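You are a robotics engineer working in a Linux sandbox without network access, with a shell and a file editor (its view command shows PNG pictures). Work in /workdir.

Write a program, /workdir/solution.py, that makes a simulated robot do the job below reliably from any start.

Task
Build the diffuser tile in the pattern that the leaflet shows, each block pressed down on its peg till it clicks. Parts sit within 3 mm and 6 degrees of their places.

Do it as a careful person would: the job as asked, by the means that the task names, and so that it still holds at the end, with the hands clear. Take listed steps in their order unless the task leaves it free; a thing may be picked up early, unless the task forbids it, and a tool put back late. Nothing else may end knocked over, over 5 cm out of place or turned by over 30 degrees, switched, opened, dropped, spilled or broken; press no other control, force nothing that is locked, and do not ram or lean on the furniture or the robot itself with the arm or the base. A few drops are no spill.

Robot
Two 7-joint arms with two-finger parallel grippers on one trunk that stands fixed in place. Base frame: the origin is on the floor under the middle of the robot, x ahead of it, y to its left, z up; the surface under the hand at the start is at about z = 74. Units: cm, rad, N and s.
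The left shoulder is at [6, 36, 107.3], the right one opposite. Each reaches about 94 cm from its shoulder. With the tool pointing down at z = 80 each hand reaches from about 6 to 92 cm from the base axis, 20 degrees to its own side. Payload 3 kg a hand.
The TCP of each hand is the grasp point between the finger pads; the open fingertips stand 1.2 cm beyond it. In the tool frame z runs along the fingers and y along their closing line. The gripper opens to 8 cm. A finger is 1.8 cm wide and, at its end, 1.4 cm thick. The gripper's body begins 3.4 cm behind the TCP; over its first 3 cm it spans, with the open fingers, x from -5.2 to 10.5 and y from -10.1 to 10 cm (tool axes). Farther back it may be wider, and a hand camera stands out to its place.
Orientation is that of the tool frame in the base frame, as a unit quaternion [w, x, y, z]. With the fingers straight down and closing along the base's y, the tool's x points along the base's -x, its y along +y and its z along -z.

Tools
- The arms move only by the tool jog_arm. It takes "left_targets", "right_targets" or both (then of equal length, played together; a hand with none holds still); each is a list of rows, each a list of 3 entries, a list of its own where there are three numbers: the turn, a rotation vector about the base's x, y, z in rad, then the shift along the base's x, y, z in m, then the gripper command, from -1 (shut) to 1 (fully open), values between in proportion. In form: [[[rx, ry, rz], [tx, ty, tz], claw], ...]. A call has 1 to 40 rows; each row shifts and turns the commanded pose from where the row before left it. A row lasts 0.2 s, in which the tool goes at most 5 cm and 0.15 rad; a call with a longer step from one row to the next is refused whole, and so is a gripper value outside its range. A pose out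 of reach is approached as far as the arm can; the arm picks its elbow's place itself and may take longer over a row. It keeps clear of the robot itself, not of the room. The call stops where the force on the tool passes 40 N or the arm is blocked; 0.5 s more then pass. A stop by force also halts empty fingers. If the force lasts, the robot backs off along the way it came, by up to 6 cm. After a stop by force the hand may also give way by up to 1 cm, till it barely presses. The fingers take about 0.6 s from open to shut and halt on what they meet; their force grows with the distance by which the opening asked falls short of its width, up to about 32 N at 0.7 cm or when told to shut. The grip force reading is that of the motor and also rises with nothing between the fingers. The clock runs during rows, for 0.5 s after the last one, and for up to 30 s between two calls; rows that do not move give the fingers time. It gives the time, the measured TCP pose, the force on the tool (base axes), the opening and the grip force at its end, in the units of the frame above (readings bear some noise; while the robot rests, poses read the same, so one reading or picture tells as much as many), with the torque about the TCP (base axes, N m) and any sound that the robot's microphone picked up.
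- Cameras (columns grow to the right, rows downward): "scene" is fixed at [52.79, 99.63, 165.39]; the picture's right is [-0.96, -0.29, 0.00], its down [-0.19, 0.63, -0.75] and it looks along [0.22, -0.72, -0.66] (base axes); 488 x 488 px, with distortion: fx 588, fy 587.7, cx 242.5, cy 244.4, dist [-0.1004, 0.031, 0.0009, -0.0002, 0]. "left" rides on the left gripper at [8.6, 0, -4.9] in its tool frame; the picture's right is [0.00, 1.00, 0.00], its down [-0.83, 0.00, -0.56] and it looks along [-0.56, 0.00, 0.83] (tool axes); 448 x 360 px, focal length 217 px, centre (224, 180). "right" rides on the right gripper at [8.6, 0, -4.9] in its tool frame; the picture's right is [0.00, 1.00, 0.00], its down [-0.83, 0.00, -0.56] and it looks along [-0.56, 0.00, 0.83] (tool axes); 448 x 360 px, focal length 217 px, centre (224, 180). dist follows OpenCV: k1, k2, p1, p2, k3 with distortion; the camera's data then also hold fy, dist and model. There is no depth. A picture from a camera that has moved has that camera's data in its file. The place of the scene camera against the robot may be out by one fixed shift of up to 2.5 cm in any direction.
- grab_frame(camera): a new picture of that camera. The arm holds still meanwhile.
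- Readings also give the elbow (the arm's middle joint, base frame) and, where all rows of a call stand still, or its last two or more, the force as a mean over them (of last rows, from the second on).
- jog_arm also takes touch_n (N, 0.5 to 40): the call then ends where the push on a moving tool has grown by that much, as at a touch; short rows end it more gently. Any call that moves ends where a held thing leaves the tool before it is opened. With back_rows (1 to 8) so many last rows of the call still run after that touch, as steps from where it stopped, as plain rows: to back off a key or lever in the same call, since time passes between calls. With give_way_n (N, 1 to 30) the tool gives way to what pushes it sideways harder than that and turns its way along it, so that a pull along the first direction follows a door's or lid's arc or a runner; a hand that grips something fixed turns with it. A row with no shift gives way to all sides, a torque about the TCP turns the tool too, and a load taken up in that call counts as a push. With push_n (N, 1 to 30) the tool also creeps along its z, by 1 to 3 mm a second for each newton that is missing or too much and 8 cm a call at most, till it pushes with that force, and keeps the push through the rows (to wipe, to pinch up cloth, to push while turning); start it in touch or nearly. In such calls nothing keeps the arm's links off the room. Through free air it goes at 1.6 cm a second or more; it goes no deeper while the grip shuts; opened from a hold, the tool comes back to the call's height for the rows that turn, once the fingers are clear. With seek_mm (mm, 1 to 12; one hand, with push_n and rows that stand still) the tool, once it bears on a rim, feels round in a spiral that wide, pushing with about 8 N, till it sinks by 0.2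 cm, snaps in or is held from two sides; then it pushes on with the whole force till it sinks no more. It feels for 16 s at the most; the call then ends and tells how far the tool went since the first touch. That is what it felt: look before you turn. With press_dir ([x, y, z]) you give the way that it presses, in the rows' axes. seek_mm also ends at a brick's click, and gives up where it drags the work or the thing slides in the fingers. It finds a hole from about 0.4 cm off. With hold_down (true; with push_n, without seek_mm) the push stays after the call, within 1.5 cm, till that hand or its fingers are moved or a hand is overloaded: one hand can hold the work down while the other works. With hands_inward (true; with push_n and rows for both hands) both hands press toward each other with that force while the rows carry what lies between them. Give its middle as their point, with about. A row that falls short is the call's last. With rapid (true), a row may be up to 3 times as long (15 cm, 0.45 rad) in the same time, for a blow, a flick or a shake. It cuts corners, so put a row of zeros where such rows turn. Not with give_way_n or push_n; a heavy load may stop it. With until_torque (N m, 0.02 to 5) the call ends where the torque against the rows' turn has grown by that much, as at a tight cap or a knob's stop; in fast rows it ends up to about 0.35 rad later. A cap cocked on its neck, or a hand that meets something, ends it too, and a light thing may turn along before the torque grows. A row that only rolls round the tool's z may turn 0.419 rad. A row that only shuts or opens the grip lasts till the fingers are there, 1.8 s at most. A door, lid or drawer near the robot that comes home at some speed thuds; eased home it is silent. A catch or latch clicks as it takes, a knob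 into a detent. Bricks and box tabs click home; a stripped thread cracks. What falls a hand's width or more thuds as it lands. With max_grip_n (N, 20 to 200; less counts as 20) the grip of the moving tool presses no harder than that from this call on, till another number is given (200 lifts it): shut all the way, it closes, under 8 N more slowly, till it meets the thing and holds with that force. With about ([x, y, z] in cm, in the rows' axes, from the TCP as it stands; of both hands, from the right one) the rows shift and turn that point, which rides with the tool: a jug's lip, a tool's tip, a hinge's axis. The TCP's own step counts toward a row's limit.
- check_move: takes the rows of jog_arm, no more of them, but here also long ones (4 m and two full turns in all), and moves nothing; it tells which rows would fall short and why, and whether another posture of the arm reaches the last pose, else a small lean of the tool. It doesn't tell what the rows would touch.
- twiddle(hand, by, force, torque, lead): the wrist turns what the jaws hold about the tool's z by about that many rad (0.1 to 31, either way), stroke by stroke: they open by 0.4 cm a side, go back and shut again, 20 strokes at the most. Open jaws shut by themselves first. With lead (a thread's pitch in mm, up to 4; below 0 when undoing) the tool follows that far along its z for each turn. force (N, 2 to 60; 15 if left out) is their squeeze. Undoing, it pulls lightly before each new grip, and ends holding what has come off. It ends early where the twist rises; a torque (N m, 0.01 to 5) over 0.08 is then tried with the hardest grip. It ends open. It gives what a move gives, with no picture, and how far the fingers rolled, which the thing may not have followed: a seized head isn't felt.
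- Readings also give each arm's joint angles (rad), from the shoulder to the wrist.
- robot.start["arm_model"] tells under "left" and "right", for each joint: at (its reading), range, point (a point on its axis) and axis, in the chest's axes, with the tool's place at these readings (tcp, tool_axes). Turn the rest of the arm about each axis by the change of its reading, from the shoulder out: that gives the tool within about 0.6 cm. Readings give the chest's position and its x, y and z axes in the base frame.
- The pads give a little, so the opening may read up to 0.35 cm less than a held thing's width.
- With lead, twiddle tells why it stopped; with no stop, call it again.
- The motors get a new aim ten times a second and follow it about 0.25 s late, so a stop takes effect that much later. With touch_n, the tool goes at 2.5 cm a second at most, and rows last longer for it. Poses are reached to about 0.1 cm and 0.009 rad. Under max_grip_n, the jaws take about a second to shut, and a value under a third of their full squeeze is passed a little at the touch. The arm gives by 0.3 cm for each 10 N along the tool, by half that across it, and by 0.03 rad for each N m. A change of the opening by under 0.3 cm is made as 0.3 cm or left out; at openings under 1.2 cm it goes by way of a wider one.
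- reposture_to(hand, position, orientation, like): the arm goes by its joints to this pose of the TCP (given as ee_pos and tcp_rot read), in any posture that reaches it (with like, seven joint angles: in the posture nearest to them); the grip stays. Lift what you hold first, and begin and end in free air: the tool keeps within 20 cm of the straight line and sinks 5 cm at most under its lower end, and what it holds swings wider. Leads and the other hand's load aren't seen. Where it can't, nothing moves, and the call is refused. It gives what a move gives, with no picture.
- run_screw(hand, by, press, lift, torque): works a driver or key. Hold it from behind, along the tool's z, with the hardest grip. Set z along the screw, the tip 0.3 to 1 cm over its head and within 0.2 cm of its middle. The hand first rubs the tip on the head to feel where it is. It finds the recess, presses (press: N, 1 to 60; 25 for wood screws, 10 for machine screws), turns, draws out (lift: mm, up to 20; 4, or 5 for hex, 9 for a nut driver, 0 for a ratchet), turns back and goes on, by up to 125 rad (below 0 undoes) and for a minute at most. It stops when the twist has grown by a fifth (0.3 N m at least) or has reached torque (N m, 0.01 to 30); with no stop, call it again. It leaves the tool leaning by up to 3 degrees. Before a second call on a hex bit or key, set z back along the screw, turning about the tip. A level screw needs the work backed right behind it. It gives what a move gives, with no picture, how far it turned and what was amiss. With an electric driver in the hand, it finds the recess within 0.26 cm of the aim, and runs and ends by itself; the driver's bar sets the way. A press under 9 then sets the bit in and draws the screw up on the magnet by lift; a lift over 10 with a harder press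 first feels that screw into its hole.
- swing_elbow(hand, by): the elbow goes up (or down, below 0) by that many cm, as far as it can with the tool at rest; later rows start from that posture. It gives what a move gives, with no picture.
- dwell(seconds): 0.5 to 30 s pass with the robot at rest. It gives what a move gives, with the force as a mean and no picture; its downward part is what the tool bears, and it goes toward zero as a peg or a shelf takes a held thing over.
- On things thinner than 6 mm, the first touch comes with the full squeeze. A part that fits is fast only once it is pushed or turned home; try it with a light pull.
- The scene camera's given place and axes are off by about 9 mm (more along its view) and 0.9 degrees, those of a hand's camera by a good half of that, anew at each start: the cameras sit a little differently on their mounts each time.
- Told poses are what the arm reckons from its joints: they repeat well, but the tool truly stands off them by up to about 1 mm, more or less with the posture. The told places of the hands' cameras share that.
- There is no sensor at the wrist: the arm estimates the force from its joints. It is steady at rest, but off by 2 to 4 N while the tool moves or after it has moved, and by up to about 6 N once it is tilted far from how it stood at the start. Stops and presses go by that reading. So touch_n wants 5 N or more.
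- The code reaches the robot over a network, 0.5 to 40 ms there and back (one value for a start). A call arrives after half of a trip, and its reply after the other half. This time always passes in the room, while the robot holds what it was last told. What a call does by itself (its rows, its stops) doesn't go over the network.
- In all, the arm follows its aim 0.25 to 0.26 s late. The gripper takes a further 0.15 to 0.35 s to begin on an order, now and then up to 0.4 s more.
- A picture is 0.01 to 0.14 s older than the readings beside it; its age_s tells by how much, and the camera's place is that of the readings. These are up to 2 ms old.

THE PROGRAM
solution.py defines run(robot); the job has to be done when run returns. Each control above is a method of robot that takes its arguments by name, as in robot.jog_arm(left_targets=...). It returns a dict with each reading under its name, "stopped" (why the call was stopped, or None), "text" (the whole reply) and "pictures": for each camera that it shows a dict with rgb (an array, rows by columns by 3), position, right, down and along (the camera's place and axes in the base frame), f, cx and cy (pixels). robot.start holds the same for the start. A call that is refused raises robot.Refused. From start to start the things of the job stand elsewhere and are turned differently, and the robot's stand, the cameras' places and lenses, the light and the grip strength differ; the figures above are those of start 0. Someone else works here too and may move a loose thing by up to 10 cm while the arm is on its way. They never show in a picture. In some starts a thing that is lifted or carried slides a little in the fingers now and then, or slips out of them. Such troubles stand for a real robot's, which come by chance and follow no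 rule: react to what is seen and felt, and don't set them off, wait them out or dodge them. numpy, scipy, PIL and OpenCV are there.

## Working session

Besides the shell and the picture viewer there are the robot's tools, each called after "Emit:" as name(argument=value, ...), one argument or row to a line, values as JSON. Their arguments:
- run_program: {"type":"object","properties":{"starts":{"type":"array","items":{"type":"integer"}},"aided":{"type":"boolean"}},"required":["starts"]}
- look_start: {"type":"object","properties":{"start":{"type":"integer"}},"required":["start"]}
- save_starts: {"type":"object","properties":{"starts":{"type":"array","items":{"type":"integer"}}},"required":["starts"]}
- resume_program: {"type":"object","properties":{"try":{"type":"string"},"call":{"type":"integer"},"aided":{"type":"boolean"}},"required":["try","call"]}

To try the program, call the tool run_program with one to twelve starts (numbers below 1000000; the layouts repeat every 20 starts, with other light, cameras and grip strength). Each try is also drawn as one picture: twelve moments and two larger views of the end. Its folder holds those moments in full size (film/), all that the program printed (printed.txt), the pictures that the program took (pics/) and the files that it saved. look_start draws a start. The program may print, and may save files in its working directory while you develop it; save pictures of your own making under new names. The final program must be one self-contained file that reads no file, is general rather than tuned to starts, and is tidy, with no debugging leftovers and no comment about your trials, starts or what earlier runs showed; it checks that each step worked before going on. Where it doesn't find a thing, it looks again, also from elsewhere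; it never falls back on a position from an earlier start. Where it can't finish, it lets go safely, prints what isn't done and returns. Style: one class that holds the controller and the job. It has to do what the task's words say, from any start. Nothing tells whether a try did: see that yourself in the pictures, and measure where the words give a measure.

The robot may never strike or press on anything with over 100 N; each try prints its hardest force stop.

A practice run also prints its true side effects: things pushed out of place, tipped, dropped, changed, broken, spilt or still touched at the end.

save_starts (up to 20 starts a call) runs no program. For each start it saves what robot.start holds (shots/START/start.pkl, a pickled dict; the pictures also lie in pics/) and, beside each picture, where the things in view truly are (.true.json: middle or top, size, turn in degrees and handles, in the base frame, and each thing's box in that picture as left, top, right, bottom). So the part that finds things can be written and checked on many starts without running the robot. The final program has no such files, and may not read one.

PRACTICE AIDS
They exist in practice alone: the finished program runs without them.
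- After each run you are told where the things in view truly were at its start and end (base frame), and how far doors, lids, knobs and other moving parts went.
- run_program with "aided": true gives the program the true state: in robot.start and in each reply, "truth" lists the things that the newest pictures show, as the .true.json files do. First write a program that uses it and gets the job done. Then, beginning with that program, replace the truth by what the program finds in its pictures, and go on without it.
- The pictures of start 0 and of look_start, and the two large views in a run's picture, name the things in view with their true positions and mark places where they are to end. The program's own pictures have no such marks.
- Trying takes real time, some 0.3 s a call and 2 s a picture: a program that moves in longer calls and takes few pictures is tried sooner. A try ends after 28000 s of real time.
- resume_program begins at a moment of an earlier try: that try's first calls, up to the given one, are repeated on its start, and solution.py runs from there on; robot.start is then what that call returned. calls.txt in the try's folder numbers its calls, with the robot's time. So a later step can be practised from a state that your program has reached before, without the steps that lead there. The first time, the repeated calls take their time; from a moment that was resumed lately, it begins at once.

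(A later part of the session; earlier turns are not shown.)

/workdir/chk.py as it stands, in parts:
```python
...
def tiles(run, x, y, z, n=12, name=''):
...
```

Emit:
run_program(
  starts=[106,107,108,109,110,111,112,113,114,115,116,117],
  aided=false,
)

```text
start 106: the program ran to its end; ended at 612 s after 339 calls; force stops 0; side effects: none; picture: runs/031_start106/film.png
truly, at the start (base frame, cm): tall walnut block middle [82.5, 26.5, 81.1], turned -97.0 degrees; tall walnut block middle [82.5, -4.5, 81.1], turned -90.0 degrees; tall walnut block middle [82.5, 33.8, 81.1], turned -92.0 degrees; long oak block middle [82.5, -11.8, 79.8], turned -95.0 degrees; long oak block middle [73.5, 26.5, 79.8], turned -86.0 degrees; long oak block middle [73.5, -4.5, 79.8], turned -89.0 degrees; long oak block middle [73.5, 33.8, 79.8], turned -85.0 degrees; medium cedar block middle [73.5, -11.8, 78.6], turned -87.0 degrees; medium cedar block middle [73.5, 41.0, 78.6], turned -97.0 degrees; medium cedar block middle [73.5, -19.0, 78.6], turned -89.0 degrees; medium cedar block middle [64.5, 26.5, 78.6], turned -93.0 degrees; short birch block middle [64.5, -4.5, 77.3], turned -98.0 degrees; short birch block middle [64.5, 33.8, 77.3], turned -95.0 degrees; short birch block middle [64.5, -11.8, 77.3], turned -94.0 degrees; short birch block middle [64.5, 41.0, 77.3], turned -91.0 degrees; blue patch plug middle [80.2, -29.4, 74.7], turned 0.0 degrees
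truly, at the end (base frame, cm): tall walnut block middle [72.8, 13.2, 82.9], turned 0.0 degrees; tall walnut block middle [77.1, 4.6, 82.9], turned -90.0 degrees; tall walnut block middle [81.4, 17.5, 82.9], turned -90.0 degrees; long oak block middle [68.5, 4.6, 81.7], turned -90.0 degrees; long oak block middle [77.1, 13.2, 81.7], turned -90.0 degrees; long oak block middle [81.4, 8.9, 81.7], turned -180.0 degrees; long oak block middle [68.5, 17.5, 81.7], turned -180.0 degrees; medium cedar block middle [72.8, 8.9, 80.4], turned 0.0 degrees; medium cedar block middle [77.1, 17.5, 80.4], turned 0.0 degrees; medium cedar block middle [68.5, 13.2, 80.4], turned -90.0 degrees; medium cedar block middle [81.4, 4.6, 80.4], turned 180.0 degrees; short birch block middle [68.5, 8.9, 79.2], turned -90.0 degrees; short birch block middle [81.4, 13.2, 79.2], turned -90.0 degrees; short birch block middle [72.8, 4.6, 79.2], turned -179.0 degrees; short birch block middle [72.8, 17.5, 79.2], turned -180.0 degrees
The tile is built.

start 107: the program ran to its end; ended at 625 s after 339 calls; force stops 0; side effects: none; picture: runs/031_start107/film.png
truly, at the start (base frame, cm): tall walnut block middle [82.5, 26.5, 81.1], turned -97.0 degrees; tall walnut block middle [82.5, -4.5, 81.1], turned -90.0 degrees; tall walnut block middle [82.5, 33.8, 81.1], turned -92.0 degrees; long oak block middle [82.5, -11.8, 79.8], turned -95.0 degrees; long oak block middle [73.5, 26.5, 79.8], turned -86.0 degrees; long oak block middle [73.5, -4.5, 79.8], turned -89.0 degrees; long oak block middle [73.5, 33.8, 79.8], turned -85.0 degrees; medium cedar block middle [73.5, -11.8, 78.6], turned -87.0 degrees; medium cedar block middle [73.5, 41.0, 78.6], turned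 -97.0 degrees; medium cedar block middle [73.5, -19.0, 78.6], turned -89.0 degrees; medium cedar block middle [64.5, 26.5, 78.6], turned -93.0 degrees; short birch block middle [64.5, -4.5, 77.3], turned -98.0 degrees; short birch block middle [64.5, 33.8, 77.3], turned -95.0 degrees; short birch block middle [64.5, -11.8, 77.3], turned -94.0 degrees; short birch block middle [64.5, 41.0, 77.3], turned -91.0 degrees; diffuser back plate middle [75.0, 11.0, 77.2], turned -90.0 degrees
truly, at the end (base frame, cm): tall walnut block middle [72.8, 13.1, 82.9], turned 0.0 degrees; tall walnut block middle [77.1, 4.5, 82.9], turned -90.0 degrees; tall walnut block middle [81.4, 17.4, 82.9], turned -91.0 degrees; long oak block middle [68.5, 4.5, 81.7], turned -91.0 degrees; long oak block middle [77.1, 13.1, 81.7], turned -180.0 degrees; long oak block middle [81.4, 8.8, 81.7], turned -90.0 degrees; long oak block middle [68.5, 17.4, 81.7], turned 180.0 degrees; medium cedar block middle [72.8, 8.8, 80.4], turned 0.0 degrees; medium cedar block middle [77.1, 17.4, 80.4], turned -1.0 degrees; medium cedar block middle [68.5, 13.1, 80.4], turned -90.0 degrees; medium cedar block middle [81.4, 4.5, 80.4], turned 180.0 degrees; short birch block middle [68.5, 8.8, 79.2], turned -90.0 degrees; short birch block middle [81.4, 13.1, 79.2], turned -90.0 degrees; short birch block middle [72.8, 4.5, 79.2], turned 180.0 degrees; short birch block middle [72.8, 17.4, 79.2], turned -180.0 degrees
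The tile is built.

start 108: the program ran to its end; ended at 638 s after 348 calls; force stops 0; side effects: none; picture: runs/031_start108/film.png
truly, at the start (base frame, cm): tall walnut block middle [82.5, 26.5, 81.1], turned -97.0 degrees; tall walnut block middle [82.5, -4.5, 81.1], turned -90.0 degrees; tall walnut block middle [82.5, 33.8, 81.1], turned -92.0 degrees; long oak block middle [82.5, -11.8, 79.8], turned -95.0 degrees; long oak block middle [73.5, 26.5, 79.8], turned -86.0 degrees; long oak block middle [73.5, -4.5, 79.8], turned -89.0 degrees; long oak block middle [73.5, 33.8, 79.8], turned -85.0 degrees; medium cedar block middle [73.5, -11.8, 78.6], turned -87.0 degrees; medium cedar block middle [73.5, 41.0, 78.6], turned -97.0 degrees; medium cedar block middle [73.5, -19.0, 78.6], turned -89.0 degrees; medium cedar block middle [64.5, 26.5, 78.6], turned -93.0 degrees; short birch block middle [64.5, -4.5, 77.3], turned -98.0 degrees; short birch block middle [64.5, 33.8, 77.3], turned -95.0 degrees; short birch block middle [64.5, -11.8, 77.3], turned -94.0 degrees; short birch block middle [64.5, 41.0, 77.3], turned -91.0 degrees
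truly, at the end (base frame, cm): tall walnut block middle [72.8, 13.2, 82.9], turned 0.0 degrees; tall walnut block middle [77.1, 4.6, 82.9], turned -90.0 degrees; tall walnut block middle [81.4, 17.5, 82.9], turned -90.0 degrees; long oak block middle [68.5, 4.5, 81.7], turned -90.0 degrees; long oak block middle [77.1, 13.2, 81.7], turned -180.0 degrees; long oak block middle [81.4, 8.9, 81.7], turned -180.0 degrees; long oak block middle [68.5, 17.4, 81.7], turned -180.0 degrees; medium cedar block middle [72.8, 8.9, 80.4], turned 0.0 degrees; medium cedar block middle [77.1, 17.5, 80.4], turned 0.0 degrees; medium cedar block middle [68.5, 13.1, 80.4], turned -90.0 degrees; medium cedar block middle [81.4, 4.6, 80.4], turned 180.0 degrees; short birch block middle [68.5, 8.8, 79.2], turned -90.0 degrees; short birch block middle [81.4, 13.2, 79.2], turned -90.0 degrees; short birch block middle [72.8, 4.6, 79.2], turned -179.0 degrees; short birch block middle [72.8, 17.5, 79.2], turned -180.0 degrees
The tile is built.

start 109: the program ran to its end; ended at 968 s after 516 calls; force stops 0; side effects: none; picture: runs/031_start109/film.png
truly, at the start (base frame, cm): tall walnut block middle [82.5, 26.5, 81.1], turned -97.0 degrees; tall walnut block middle [82.5, -4.5, 81.1], turned -90.0 degrees; tall walnut block middle [82.5, 33.8, 81.1], turned -92.0 degrees; long oak block middle [82.5, -11.8, 79.8], turned -95.0 degrees; long oak block middle [73.5, 26.5, 79.8], turned -86.0 degrees; long oak block middle [73.5, -4.5, 79.8], turned -89.0 degrees; long oak block middle [73.5, 33.8, 79.8], turned -85.0 degrees; medium cedar block middle [73.5, -11.8, 78.6], turned -87.0 degrees; medium cedar block middle [73.5, 41.0, 78.6], turned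 -97.0 degrees; medium cedar block middle [73.5, -19.0, 78.6], turned -89.0 degrees; medium cedar block middle [64.5, 26.5, 78.6], turned -93.0 degrees; short birch block middle [64.5, -4.5, 77.3], turned -98.0 degrees; short birch block middle [64.5, 33.8, 77.3], turned -95.0 degrees; short birch block middle [64.5, -11.8, 77.3], turned -94.0 degrees; short birch block middle [64.5, 41.0, 77.3], turned -91.0 degrees; blue patch plug middle [80.2, -29.4, 74.7], turned 0.0 degrees
truly, at the end (base frame, cm): tall walnut block middle [72.8, 13.1, 82.9], turned 1.0 degrees; tall walnut block middle [77.2, 4.6, 82.9], turned -89.0 degrees; tall walnut block middle [81.4, 17.5, 82.9], turned 1.0 degrees; long oak block middle [68.6, 4.5, 81.7], turned -90.0 degrees; long oak block middle [77.1, 13.2, 81.7], turned -179.0 degrees; long oak block middle [81.5, 8.9, 81.7], turned -90.0 degrees; long oak block middle [68.5, 17.4, 81.7], turned -179.0 degrees; medium cedar block middle [72.9, 8.8, 80.4], turned 0.0 degrees; medium cedar block middle [77.1, 17.5, 80.4], turned 1.0 degrees; medium cedar block middle [68.5, 13.1, 80.4], turned -89.0 degrees; medium cedar block middle [81.5, 4.6, 80.4], turned -179.0 degrees; short birch block middle [68.6, 8.8, 79.2], turned -89.0 degrees; short birch block middle [72.9, 4.5, 79.2], turned 90.0 degrees; short birch block middle [72.8, 17.4, 79.2], turned -180.0 degrees
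Trouble: the birch block is no longer where it was
Trouble: a block slipped out of the fingers
Trouble: a block slipped out of the fingers
The tile is built.

start 110: the program ran to its end; ended at 710 s after 382 calls; force stops 0; side effects: none; picture: runs/031_start110/film.png
truly, at the start (base frame, cm): tall walnut block middle [82.5, 26.5, 81.1], turned -97.0 degrees; tall walnut block middle [82.5, -4.5, 81.1], turned -90.0 degrees; tall walnut block middle [82.5, 33.8, 81.1], turned -92.0 degrees; long oak block middle [82.5, -11.8, 79.8], turned -95.0 degrees; long oak block middle [73.5, 26.5, 79.8], turned -86.0 degrees; long oak block middle [73.5, -4.5, 79.8], turned -89.0 degrees; long oak block middle [73.5, 33.8, 79.8], turned -85.0 degrees; medium cedar block middle [73.5, -11.8, 78.6], turned -87.0 degrees; medium cedar block middle [73.5, 41.0, 78.6], turned -97.0 degrees; medium cedar block middle [73.5, -19.0, 78.6], turned -89.0 degrees; medium cedar block middle [64.5, 26.5, 78.6], turned -93.0 degrees; short birch block middle [64.5, -4.5, 77.3], turned -98.0 degrees; short birch block middle [64.5, 33.8, 77.3], turned -95.0 degrees; short birch block middle [64.5, -11.8, 77.3], turned -94.0 degrees; short birch block middle [64.5, 41.0, 77.3], turned -91.0 degrees; diffuser board middle [72.0, 11.0, 75.3], turned -90.0 degrees
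truly, at the end (base frame, cm): tall walnut block middle [72.8, 13.2, 82.9], turned 0.0 degrees; tall walnut block middle [77.1, 4.6, 82.9], turned -90.0 degrees; tall walnut block middle [81.4, 17.5, 82.9], turned -90.0 degrees; long oak block middle [68.5, 4.6, 81.7], turned -90.0 degrees; long oak block middle [77.1, 13.2, 81.7], turned 180.0 degrees; long oak block middle [81.4, 8.9, 81.7], turned 180.0 degrees; long oak block middle [68.5, 17.5, 81.7], turned -180.0 degrees; medium cedar block middle [72.8, 8.9, 80.4], turned 0.0 degrees; medium cedar block middle [77.1, 17.5, 80.4], turned 0.0 degrees; medium cedar block middle [68.5, 13.2, 80.4], turned -90.0 degrees; medium cedar block middle [81.4, 4.6, 80.4], turned 0.0 degrees; short birch block middle [68.5, 8.9, 79.2], turned -90.0 degrees; short birch block middle [81.4, 13.2, 79.2], turned 90.0 degrees; short birch block middle [72.8, 4.6, 79.2], turned 180.0 degrees; short birch block middle [72.8, 17.5, 79.2], turned 179.0 degrees
Trouble: the cedar block is no longer where it was
The tile is built.

start 111: the program ran to its end; ended at 656 s after 359 calls; force stops 0; side effects: none; picture: runs/031_start111/film.png
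truly, at the start (base frame, cm): tall walnut block middle [82.5, 26.5, 81.1], turned -97.0 degrees; tall walnut block middle [82.5, -4.5, 81.1], turned -90.0 degrees; tall walnut block middle [82.5, 33.8, 81.1], turned -92.0 degrees; long oak block middle [82.5, -11.8, 79.8], turned -95.0 degrees; long oak block middle [73.5, 26.5, 79.8], turned -86.0 degrees; long oak block middle [73.5, -4.5, 79.8], turned -89.0 degrees; long oak block middle [73.5, 33.8, 79.8], turned -85.0 degrees; medium cedar block middle [73.5, -11.8, 78.6], turned -87.0 degrees; medium cedar block middle [73.5, 41.0, 78.6], turned -97.0 degrees; medium cedar block middle [73.5, -19.0, 78.6], turned -89.0 degrees; medium cedar block middle [64.5, 26.5, 78.6], turned -93.0 degrees; short birch block middle [64.5, -4.5, 77.3], turned -98.0 degrees; short birch block middle [64.5, 33.8, 77.3], turned -95.0 degrees; short birch block middle [64.5, -11.8, 77.3], turned -94.0 degrees; short birch block middle [64.5, 41.0, 77.3], turned -91.0 degrees; reel deck speed knob middle [29.5, 77.5, 90.0], turned to 0.0 degrees (shut 0.0, open 60.0)
truly, at the end (base frame, cm): tall walnut block middle [72.8, 13.2, 82.9], turned 1.0 degrees; tall walnut block middle [77.2, 4.6, 82.9], turned -90.0 degrees; tall walnut block middle [81.4, 17.5, 82.9], turned 1.0 degrees; long oak block middle [68.6, 4.5, 81.7], turned -90.0 degrees; long oak block middle [77.1, 13.2, 81.7], turned -179.0 degrees; long oak block middle [81.4, 8.9, 81.7], turned -179.0 degrees; long oak block middle [68.5, 17.4, 81.7], turned -179.0 degrees; medium cedar block middle [72.8, 8.9, 80.4], turned 0.0 degrees; medium cedar block middle [77.1, 17.5, 80.4], turned 1.0 degrees; medium cedar block middle [68.5, 13.1, 80.4], turned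 -90.0 degrees; medium cedar block middle [81.5, 4.6, 80.4], turned -179.0 degrees; short birch block middle [68.5, 8.8, 79.2], turned -89.0 degrees; short birch block middle [81.4, 13.2, 79.2], turned -89.0 degrees; short birch block middle [72.9, 4.6, 79.2], turned -179.0 degrees; short birch block middle [72.8, 17.5, 79.2], turned -179.0 degrees
truly, parts that move: reel deck speed knob turns from 0 (shut) to 60 (open) degrees: 0 at the start, 0 to 0 on the way, 0 at the end; reel deck rewind button slides from 0 (shut) to 2 (open) mm: -0 at the start, -0 to -0 on the way, -0 at the end
The tile is built.

start 112: the program ran to its end; ended at 730 s after 390 calls; force stops 0; side effects: none; picture: runs/031_start112/film.png
truly, at the start (base frame, cm): tall walnut block middle [82.5, 26.5, 81.1], turned -97.0 degrees; tall walnut block middle [82.5, -4.5, 81.1], turned -90.0 degrees; tall walnut block middle [82.5, 33.8, 81.1], turned -92.0 degrees; long oak block middle [82.5, -11.8, 79.8], turned -95.0 degrees; long oak block middle [73.5, 26.5, 79.8], turned -86.0 degrees; long oak block middle [73.5, -4.5, 79.8], turned -89.0 degrees; long oak block middle [73.5, 33.8, 79.8], turned -85.0 degrees; medium cedar block middle [73.5, -11.8, 78.6], turned -87.0 degrees; medium cedar block middle [73.5, 41.0, 78.6], turned -97.0 degrees; medium cedar block middle [73.5, -19.0, 78.6], turned -89.0 degrees; medium cedar block middle [64.5, 26.5, 78.6], turned -93.0 degrees; short birch block middle [64.5, -4.5, 77.3], turned -98.0 degrees; short birch block middle [64.5, 33.8, 77.3], turned -95.0 degrees; short birch block middle [64.5, -11.8, 77.3], turned -94.0 degrees; short birch block middle [64.5, 41.0, 77.3], turned -91.0 degrees;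 reel deck play button middle [62.4, 77.5, 89.4], slid to -0.0 (shut 0.0, open 0.2)
truly, at the end (base frame, cm): tall walnut block middle [72.8, 13.2, 82.9], turned 0.0 degrees; tall walnut block middle [77.1, 4.6, 82.9], turned -90.0 degrees; tall walnut block middle [81.4, 17.5, 82.9], turned 0.0 degrees; long oak block middle [68.5, 4.6, 81.7], turned -90.0 degrees; long oak block middle [77.1, 13.2, 81.7], turned 180.0 degrees; long oak block middle [81.4, 8.9, 81.7], turned -90.0 degrees; long oak block middle [68.5, 17.5, 81.7], turned 180.0 degrees; medium cedar block middle [72.8, 8.9, 80.4], turned 0.0 degrees; medium cedar block middle [77.1, 17.5, 80.4], turned 180.0 degrees; medium cedar block middle [68.5, 13.2, 80.4], turned -90.0 degrees; medium cedar block middle [81.4, 4.6, 80.4], turned 180.0 degrees; short birch block middle [68.5, 8.9, 79.2], turned -90.0 degrees; short birch block middle [72.8, 4.6, 79.2], turned -179.0 degrees; short birch block middle [72.8, 17.5, 79.2], turned 180.0 degrees; reel deck rewind button middle [54.0, 77.5, 89.4], slid to -0.0 (shut 0.0, open 0.2); reel deck wind button middle [58.2, 77.5, 89.4], slid to -0.0 (shut 0.0, open 0.2)
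truly, parts that move: reel deck play button slides from 0 (shut) to 2 (open) mm: -0 at the start, -0 to -0 on the way, -0 at the end; reel deck rewind button slides from 0 (shut) to 2 (open) mm: -0 at the start, -0 to -0 on the way, -0 at the end; reel deck wind button slides from 0 (shut) to 2 (open) mm: -0 at the start, -0 to -0 on the way, -0 at the end
Trouble: a block slipped out of the fingers
The tile is built.

start 113: the program ran to its end; ended at 1300 s after 685 calls; force stops 0; side effects: none; picture: runs/031_start113/film.png
truly, at the start (base frame, cm): tall walnut block middle [82.5, 26.5, 81.1], turned -97.0 degrees; tall walnut block middle [82.5, -4.5, 81.1], turned -90.0 degrees; tall walnut block middle [82.5, 33.8, 81.1], turned -92.0 degrees; long oak block middle [82.5, -11.8, 79.8], turned -95.0 degrees; long oak block middle [73.5, 26.5, 79.8], turned -86.0 degrees; long oak block middle [73.5, -4.5, 79.8], turned -89.0 degrees; long oak block middle [73.5, 33.8, 79.8], turned -85.0 degrees; medium cedar block middle [73.5, -11.8, 78.6], turned -87.0 degrees; medium cedar block middle [73.5, 41.0, 78.6], turned -97.0 degrees; medium cedar block middle [73.5, -19.0, 78.6], turned -89.0 degrees; medium cedar block middle [64.5, 26.5, 78.6], turned -93.0 degrees; short birch block middle [64.5, -4.5, 77.3], turned -98.0 degrees; short birch block middle [64.5, 33.8, 77.3], turned -95.0 degrees; short birch block middle [64.5, -11.8, 77.3], turned -94.0 degrees; short birch block middle [64.5, 41.0, 77.3], turned -91.0 degrees; diffuser board middle [72.0, 11.0, 75.3], turned -90.0 degrees
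truly, at the end (base frame, cm): tall walnut block middle [72.8, 13.2, 82.9], turned -90.0 degrees; tall walnut block middle [77.1, 4.6, 82.9], turned -90.0 degrees; tall walnut block middle [81.4, 17.5, 82.9], turned 1.0 degrees; long oak block middle [68.5, 4.6, 81.7], turned -90.0 degrees; long oak block middle [68.5, 17.5, 81.7], turned -180.0 degrees; long oak block middle [81.4, 8.9, 81.7], turned -89.0 degrees; long oak block middle [77.1, 13.2, 81.7], turned -180.0 degrees; medium cedar block middle [72.8, 8.9, 80.4], turned 0.0 degrees; medium cedar block middle [77.1, 17.5, 80.4], turned 0.0 degrees; medium cedar block middle [68.5, 13.2, 80.4], turned -90.0 degrees; medium cedar block middle [81.4, 4.6, 80.4], turned -90.0 degrees; short birch block middle [68.5, 8.9, 79.2], turned -90.0 degrees; short birch block middle [72.8, 4.6, 79.2], turned -180.0 degrees; short birch block middle [72.8, 17.5, 79.2], turned -180.0 degrees
Trouble: the cedar block is no longer where it was
Trouble: a block slipped out of the fingers
Trouble: a block slipped out of the fingers
Trouble: a block slipped out of the fingers
Trouble: a block slipped out of the fingers
The tile is built.

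start 114: the program ran to its end; ended at 636 s after 350 calls; force stops 0; side effects: none; picture: runs/031_start114/film.png
truly, at the start (base frame, cm): tall walnut block middle [82.5, 26.5, 81.1], turned -97.0 degrees; tall walnut block middle [82.5, -4.5, 81.1], turned -90.0 degrees; tall walnut block middle [82.5, 33.8, 81.1], turned -92.0 degrees; long oak block middle [82.5, -11.8, 79.8], turned -95.0 degrees; long oak block middle [73.5, 26.5, 79.8], turned -86.0 degrees; long oak block middle [73.5, -4.5, 79.8], turned -89.0 degrees; long oak block middle [73.5, 33.8, 79.8], turned -85.0 degrees; medium cedar block middle [73.5, -11.8, 78.6], turned -87.0 degrees; medium cedar block middle [73.5, 41.0, 78.6], turned -97.0 degrees; medium cedar block middle [73.5, -19.0, 78.6], turned -89.0 degrees; medium cedar block middle [64.5, 26.5, 78.6], turned -93.0 degrees; short birch block middle [64.5, -4.5, 77.3], turned -98.0 degrees; short birch block middle [64.5, 33.8, 77.3], turned -95.0 degrees; short birch block middle [64.5, -11.8, 77.3], turned -94.0 degrees; short birch block middle [64.5, 41.0, 77.3], turned -91.0 degrees; diffuser back plate middle [75.0, 11.0, 77.2], turned -90.0 degrees
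truly, at the end (base frame, cm): tall walnut block middle [72.8, 13.2, 82.9], turned -1.0 degrees; tall walnut block middle [77.1, 4.6, 82.9], turned -90.0 degrees; tall walnut block middle [81.4, 17.4, 82.9], turned -90.0 degrees; long oak block middle [68.5, 4.6, 81.7], turned -91.0 degrees; long oak block middle [77.1, 13.2, 81.7], turned -180.0 degrees; long oak block middle [81.4, 8.8, 81.7], turned 180.0 degrees; long oak block middle [68.5, 17.5, 81.7], turned 180.0 degrees; medium cedar block middle [72.8, 8.9, 80.4], turned 0.0 degrees; medium cedar block middle [77.1, 17.5, 80.4], turned 0.0 degrees; medium cedar block middle [68.5, 13.2, 80.4], turned -90.0 degrees; medium cedar block middle [81.4, 4.5, 80.4], turned -180.0 degrees; short birch block middle [68.5, 8.9, 79.2], turned -89.0 degrees; short birch block middle [81.4, 13.1, 79.2], turned -90.0 degrees; short birch block middle [72.8, 4.6, 79.2], turned 180.0 degrees; short birch block middle [72.8, 17.5, 79.2], turned 180.0 degrees; reel deck rewind button middle [54.0, 77.5, 89.4], slid to -0.0 (shut 0.0, open 0.2)
truly, parts that move: reel deck speed knob turns from 0 (shut) to 60 (open) degrees: 0 at the start, 0 to 0 on the way, 0 at the end; reel deck rewind button slides from 0 (shut) to 2 (open) mm: -0 at the start, -0 to -0 on the way, -0 at the end
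The tile is built.

start 115: the program ran to its end; ended at 636 s after 336 calls; force stops 0; side effects: none; picture: runs/031_start115/film.png
truly, at the start (base frame, cm): tall walnut block middle [82.5, 26.5, 81.1], turned -97.0 degrees; tall walnut block middle [82.5, -4.5, 81.1], turned -90.0 degrees; tall walnut block middle [82.5, 33.8, 81.1], turned -92.0 degrees; long oak block middle [82.5, -11.8, 79.8], turned -95.0 degrees; long oak block middle [73.5, 26.5, 79.8], turned -86.0 degrees; long oak block middle [73.5, -4.5, 79.8], turned -89.0 degrees; long oak block middle [73.5, 33.8, 79.8], turned -85.0 degrees; medium cedar block middle [73.5, -11.8, 78.6], turned -87.0 degrees; medium cedar block middle [73.5, 41.0, 78.6], turned -97.0 degrees; medium cedar block middle [73.5, -19.0, 78.6], turned -89.0 degrees; medium cedar block middle [64.5, 26.5, 78.6], turned -93.0 degrees; short birch block middle [64.5, -4.5, 77.3], turned -98.0 degrees; short birch block middle [64.5, 33.8, 77.3], turned -95.0 degrees; short birch block middle [64.5, -11.8, 77.3], turned -94.0 degrees; short birch block middle [64.5, 41.0, 77.3], turned -91.0 degrees; diffuser board middle [72.0, 11.0, 75.3], turned -90.0 degrees
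truly, at the end (base frame, cm): tall walnut block middle [72.8, 13.1, 82.9], turned 0.0 degrees; tall walnut block middle [77.1, 4.5, 82.9], turned -90.0 degrees; tall walnut block middle [81.4, 17.4, 82.9], turned -90.0 degrees; long oak block middle [68.5, 4.5, 81.7], turned -90.0 degrees; long oak block middle [77.1, 13.1, 81.7], turned -180.0 degrees; long oak block middle [81.4, 8.8, 81.7], turned -90.0 degrees; long oak block middle [68.5, 17.4, 81.7], turned 180.0 degrees; medium cedar block middle [72.8, 8.8, 80.4], turned 0.0 degrees; medium cedar block middle [77.1, 17.4, 80.4], turned 0.0 degrees; medium cedar block middle [68.5, 13.1, 80.4], turned -91.0 degrees; medium cedar block middle [81.4, 4.5, 80.4], turned 179.0 degrees; short birch block middle [68.5, 8.8, 79.2], turned -90.0 degrees; short birch block middle [81.4, 13.1, 79.2], turned -90.0 degrees; short birch block middle [72.8, 4.5, 79.2], turned -180.0 degrees; short birch block middle [72.8, 17.4, 79.2], turned 180.0 degrees; reel deck rewind button middle [54.0, 77.5, 89.4], slid to -0.0 (shut 0.0, open 0.2)
truly, parts that move: reel deck wind button slides from 0 (shut) to 2 (open) mm: -0 at the start, -0 to -0 on the way, -0 at the end; reel deck rewind button slides from 0 (shut) to 2 (open) mm: -0 at the start, -0 to -0 on the way, -0 at the end
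The tile is built.

start 116: the program ran to its end; ended at 905 s after 483 calls; force stops 0; side effects: none; picture: runs/031_start116/film.png
truly, at the start (base frame, cm): tall walnut block middle [82.5, 26.5, 81.1], turned -97.0 degrees; tall walnut block middle [82.5, -4.5, 81.1], turned -90.0 degrees; tall walnut block middle [82.5, 33.8, 81.1], turned -92.0 degrees; long oak block middle [82.5, -11.8, 79.8], turned -95.0 degrees; long oak block middle [73.5, 26.5, 79.8], turned -86.0 degrees; long oak block middle [73.5, -4.5, 79.8], turned -89.0 degrees; long oak block middle [73.5, 33.8, 79.8], turned -85.0 degrees; medium cedar block middle [73.5, -11.8, 78.6], turned -87.0 degrees; medium cedar block middle [73.5, 41.0, 78.6], turned -97.0 degrees; medium cedar block middle [73.5, -19.0, 78.6], turned -89.0 degrees; medium cedar block middle [64.5, 26.5, 78.6], turned -93.0 degrees; short birch block middle [64.5, -4.5, 77.3], turned -98.0 degrees; short birch block middle [64.5, 33.8, 77.3], turned -95.0 degrees; short birch block middle [64.5, -11.8, 77.3], turned -94.0 degrees; short birch block middle [64.5, 41.0, 77.3], turned -91.0 degrees; blue patch plug middle [80.2, -29.4, 74.7], turned 0.0 degrees
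truly, at the end (base frame, cm): tall walnut block middle [72.8, 13.1, 82.9], turned -1.0 degrees; tall walnut block middle [77.1, 4.5, 82.9], turned -90.0 degrees; tall walnut block middle [81.5, 17.4, 82.9], turned 0.0 degrees; long oak block middle [68.5, 4.6, 81.7], turned -91.0 degrees; long oak block middle [77.1, 13.1, 81.7], turned -1.0 degrees; long oak block middle [81.4, 8.8, 81.7], turned -180.0 degrees; long oak block middle [68.6, 17.5, 81.7], turned 180.0 degrees; medium cedar block middle [72.8, 8.8, 80.4], turned 0.0 degrees; medium cedar block middle [77.2, 17.4, 80.4], turned 0.0 degrees; medium cedar block middle [68.5, 13.2, 80.4], turned -90.0 degrees; medium cedar block middle [81.4, 4.5, 80.4], turned 179.0 degrees; short birch block middle [68.5, 8.9, 79.2], turned -90.0 degrees; short birch block middle [72.9, 17.4, 79.2], turned 0.0 degrees; short birch block middle [72.8, 4.5, 79.2], turned 180.0 degrees; short birch block middle [81.4, 13.1, 79.2], turned 89.0 degrees
Trouble: a block slipped out of the fingers
Trouble: a block slipped out of the fingers
The tile is built.

start 117: the program ran to its end; ended at 795 s after 434 calls; force stops 0; side effects: none; picture: runs/031_start117/film.png
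truly, at the start (base frame, cm): tall walnut block middle [82.5, 26.5, 81.1], turned -97.0 degrees; tall walnut block middle [82.5, -4.5, 81.1], turned -90.0 degrees; tall walnut block middle [82.5, 33.8, 81.1], turned -92.0 degrees; long oak block middle [82.5, -11.8, 79.8], turned -95.0 degrees; long oak block middle [73.5, 26.5, 79.8], turned -86.0 degrees; long oak block middle [73.5, -4.5, 79.8], turned -89.0 degrees; long oak block middle [73.5, 33.8, 79.8], turned -85.0 degrees; medium cedar block middle [73.5, -11.8, 78.6], turned -87.0 degrees; medium cedar block middle [73.5, 41.0, 78.6], turned -97.0 degrees; medium cedar block middle [73.5, -19.0, 78.6], turned -89.0 degrees; medium cedar block middle [64.5, 26.5, 78.6], turned -93.0 degrees; short birch block middle [64.5, -4.5, 77.3], turned -98.0 degrees; short birch block middle [64.5, 33.8, 77.3], turned -95.0 degrees; short birch block middle [64.5, -11.8, 77.3], turned -94.0 degrees; short birch block middle [64.5, 41.0, 77.3], turned -91.0 degrees; blue patch plug middle [80.2, -29.4, 74.7], turned 0.0 degrees
truly, at the end (base frame, cm): tall walnut block middle [72.8, 13.2, 82.9], turned 0.0 degrees; tall walnut block middle [77.1, 4.6, 82.9], turned -90.0 degrees; tall walnut block middle [81.4, 17.4, 82.9], turned -90.0 degrees; long oak block middle [68.5, 4.6, 81.7], turned -90.0 degrees; long oak block middle [77.1, 13.2, 81.7], turned -90.0 degrees; long oak block middle [81.4, 8.8, 81.7], turned 180.0 degrees; long oak block middle [68.5, 17.5, 81.7], turned 180.0 degrees; medium cedar block middle [72.8, 8.9, 80.4], turned 0.0 degrees; medium cedar block middle [77.1, 17.5, 80.4], turned 0.0 degrees; medium cedar block middle [68.5, 13.2, 80.4], turned -90.0 degrees; medium cedar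 block middle [81.4, 4.5, 80.4], turned -90.0 degrees; short birch block middle [68.5, 8.9, 79.2], turned -90.0 degrees; short birch block middle [81.4, 13.1, 79.2], turned 90.0 degrees; short birch block middle [72.8, 4.6, 79.2], turned -179.0 degrees; short birch block middle [72.8, 17.5, 79.2], turned 180.0 degrees; reel deck rewind button middle [54.0, 77.5, 89.4], slid to -0.0 (shut 0.0, open 0.2)
truly, parts that move: reel deck stop button slides from 0 (shut) to 2 (open) mm: -0 at the start, -0 to -0 on the way, -0 at the end; reel deck rewind button slides from 0 (shut) to 2 (open) mm: -0 at the start, -0 to -0 on the way, -0 at the end
Trouble: a block slipped out of the fingers
Trouble: a block slipped out of the fingers
The tile is built.
```

```bash
cd /workdir && python - <<'EOF'
import chk, cv2, numpy as np
rows=[]
for s in (109,112,113):
    t=chk.tiles(f'031_start{s}',81.45,13.15,80.9,14,str(s))
    rows+=[np.hstack(t[:7]),np.hstack(t[7:])]
cv2.imwrite('v/h031.png',cv2.resize(np.vstack(rows),None,fx=.85,fy=.85,interpolation=cv2.INTER_AREA))
import glob
ims=[cv2.resize(cv2.imread(sorted(glob.glob(f'runs/031_start{s}/film/*.png'))[-1]),(360,360)) for s in range(106,118)]
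for s,im in zip(range(106,118),ims): cv2.putText(im,str(s),(4,20),0,.7,(255,255,255),2)
cv2.imwrite('v/end031.png',np.vstack([np.hstack(ims[k:k+4]) for k in (0,4,8)]))
EOF
cat runs/031_start*/printed.txt | sort | uniq -c; md5sum solution.py runs/031_start117/solution.py; rm -rf src_v10; cp -r src src_v10; grep -n -i -E "open\(|pickle|truth|debug|trial[s ]|start [0-9]" solution.py
```

```text
     12 The tile is built.
     11 Trouble: a block slipped out of the fingers
      1 Trouble: the birch block is no longer where it was
      2 Trouble: the cedar block is no longer where it was
0b92899a3fcd06ffb938c89b7bcf1878  solution.py
0b92899a3fcd06ffb938c89b7bcf1878  runs/031_start117/solution.py
748:            trials = [(eye + sight * (1 - rise / height), self.turn((yaw + turn) * UP))
750:            spots, rotations = map(np.array, zip(*trials))
1208:        trials = [(block.centre + [dx, dy, 0], self.turn(yaw * DEG * UP) @ block.rotation)
1210:        centres, rotations = map(np.array, zip(*trials))
```

View /workdir/v/h031.png

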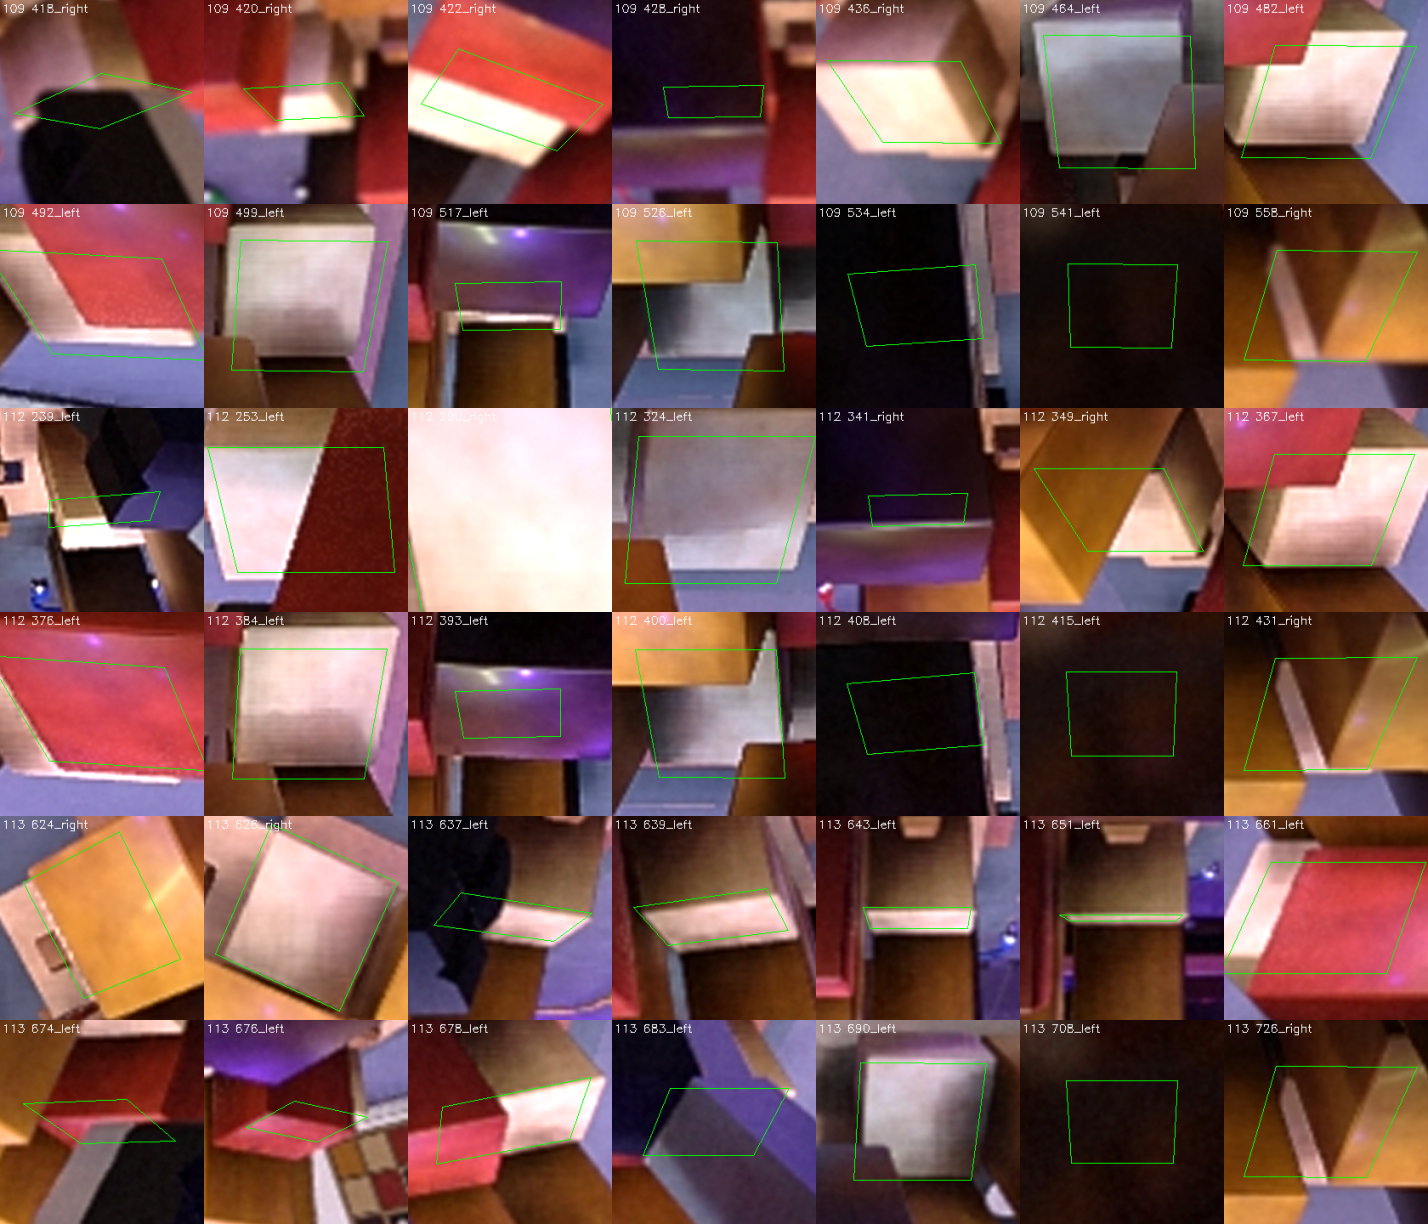

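View /workdir/v/end031.png

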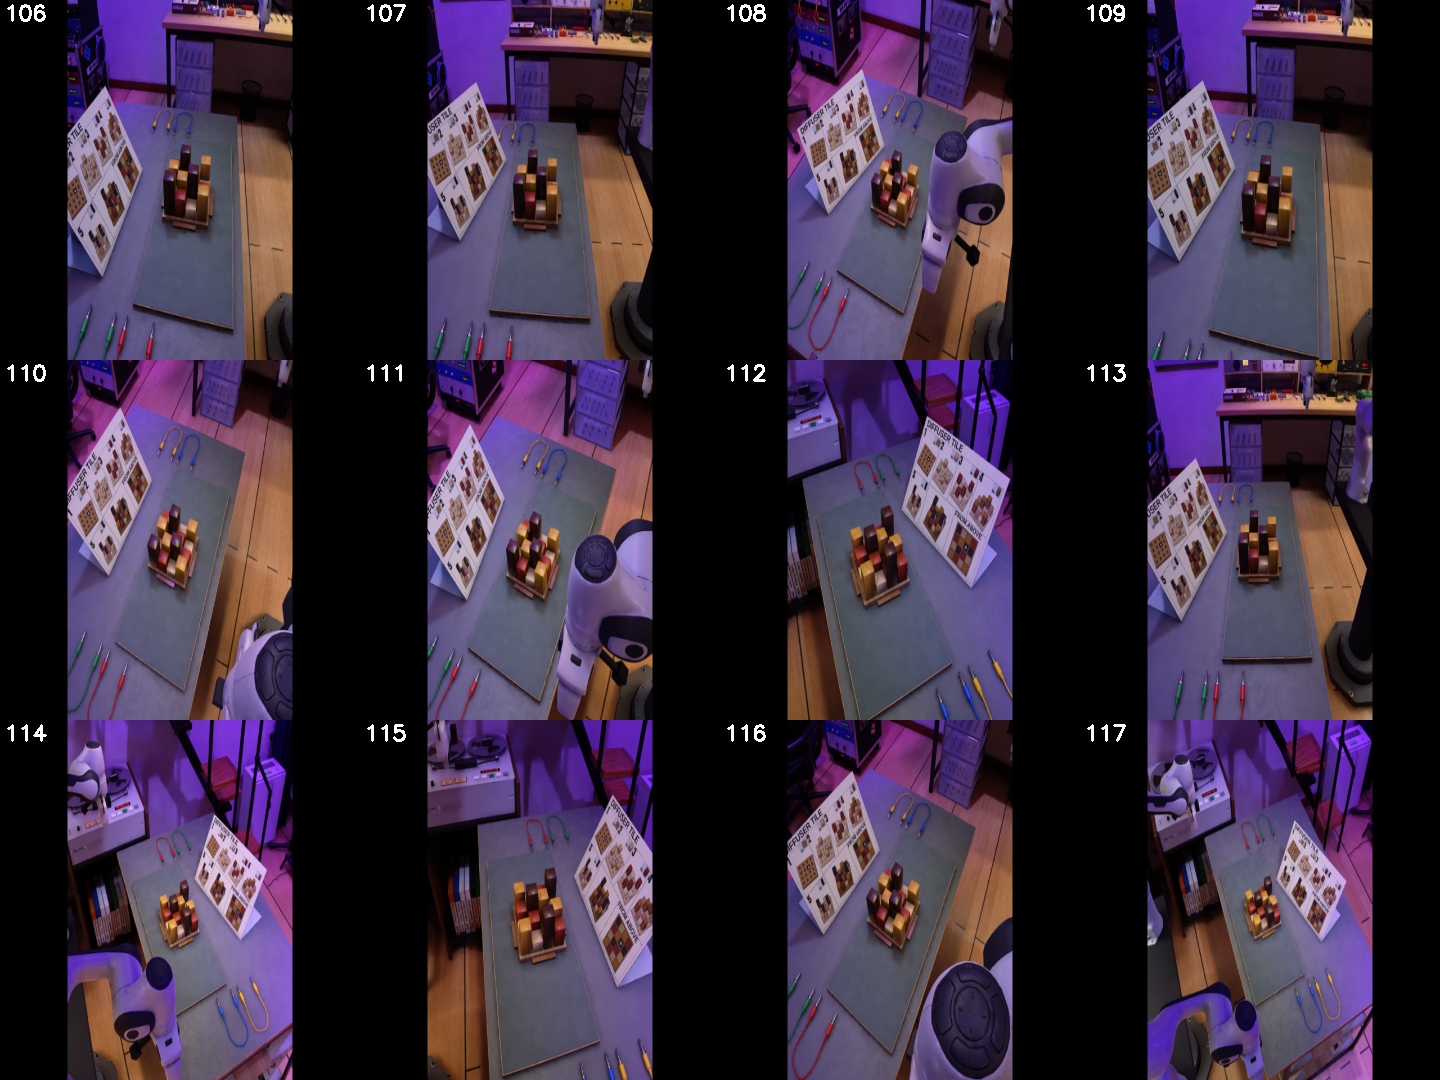

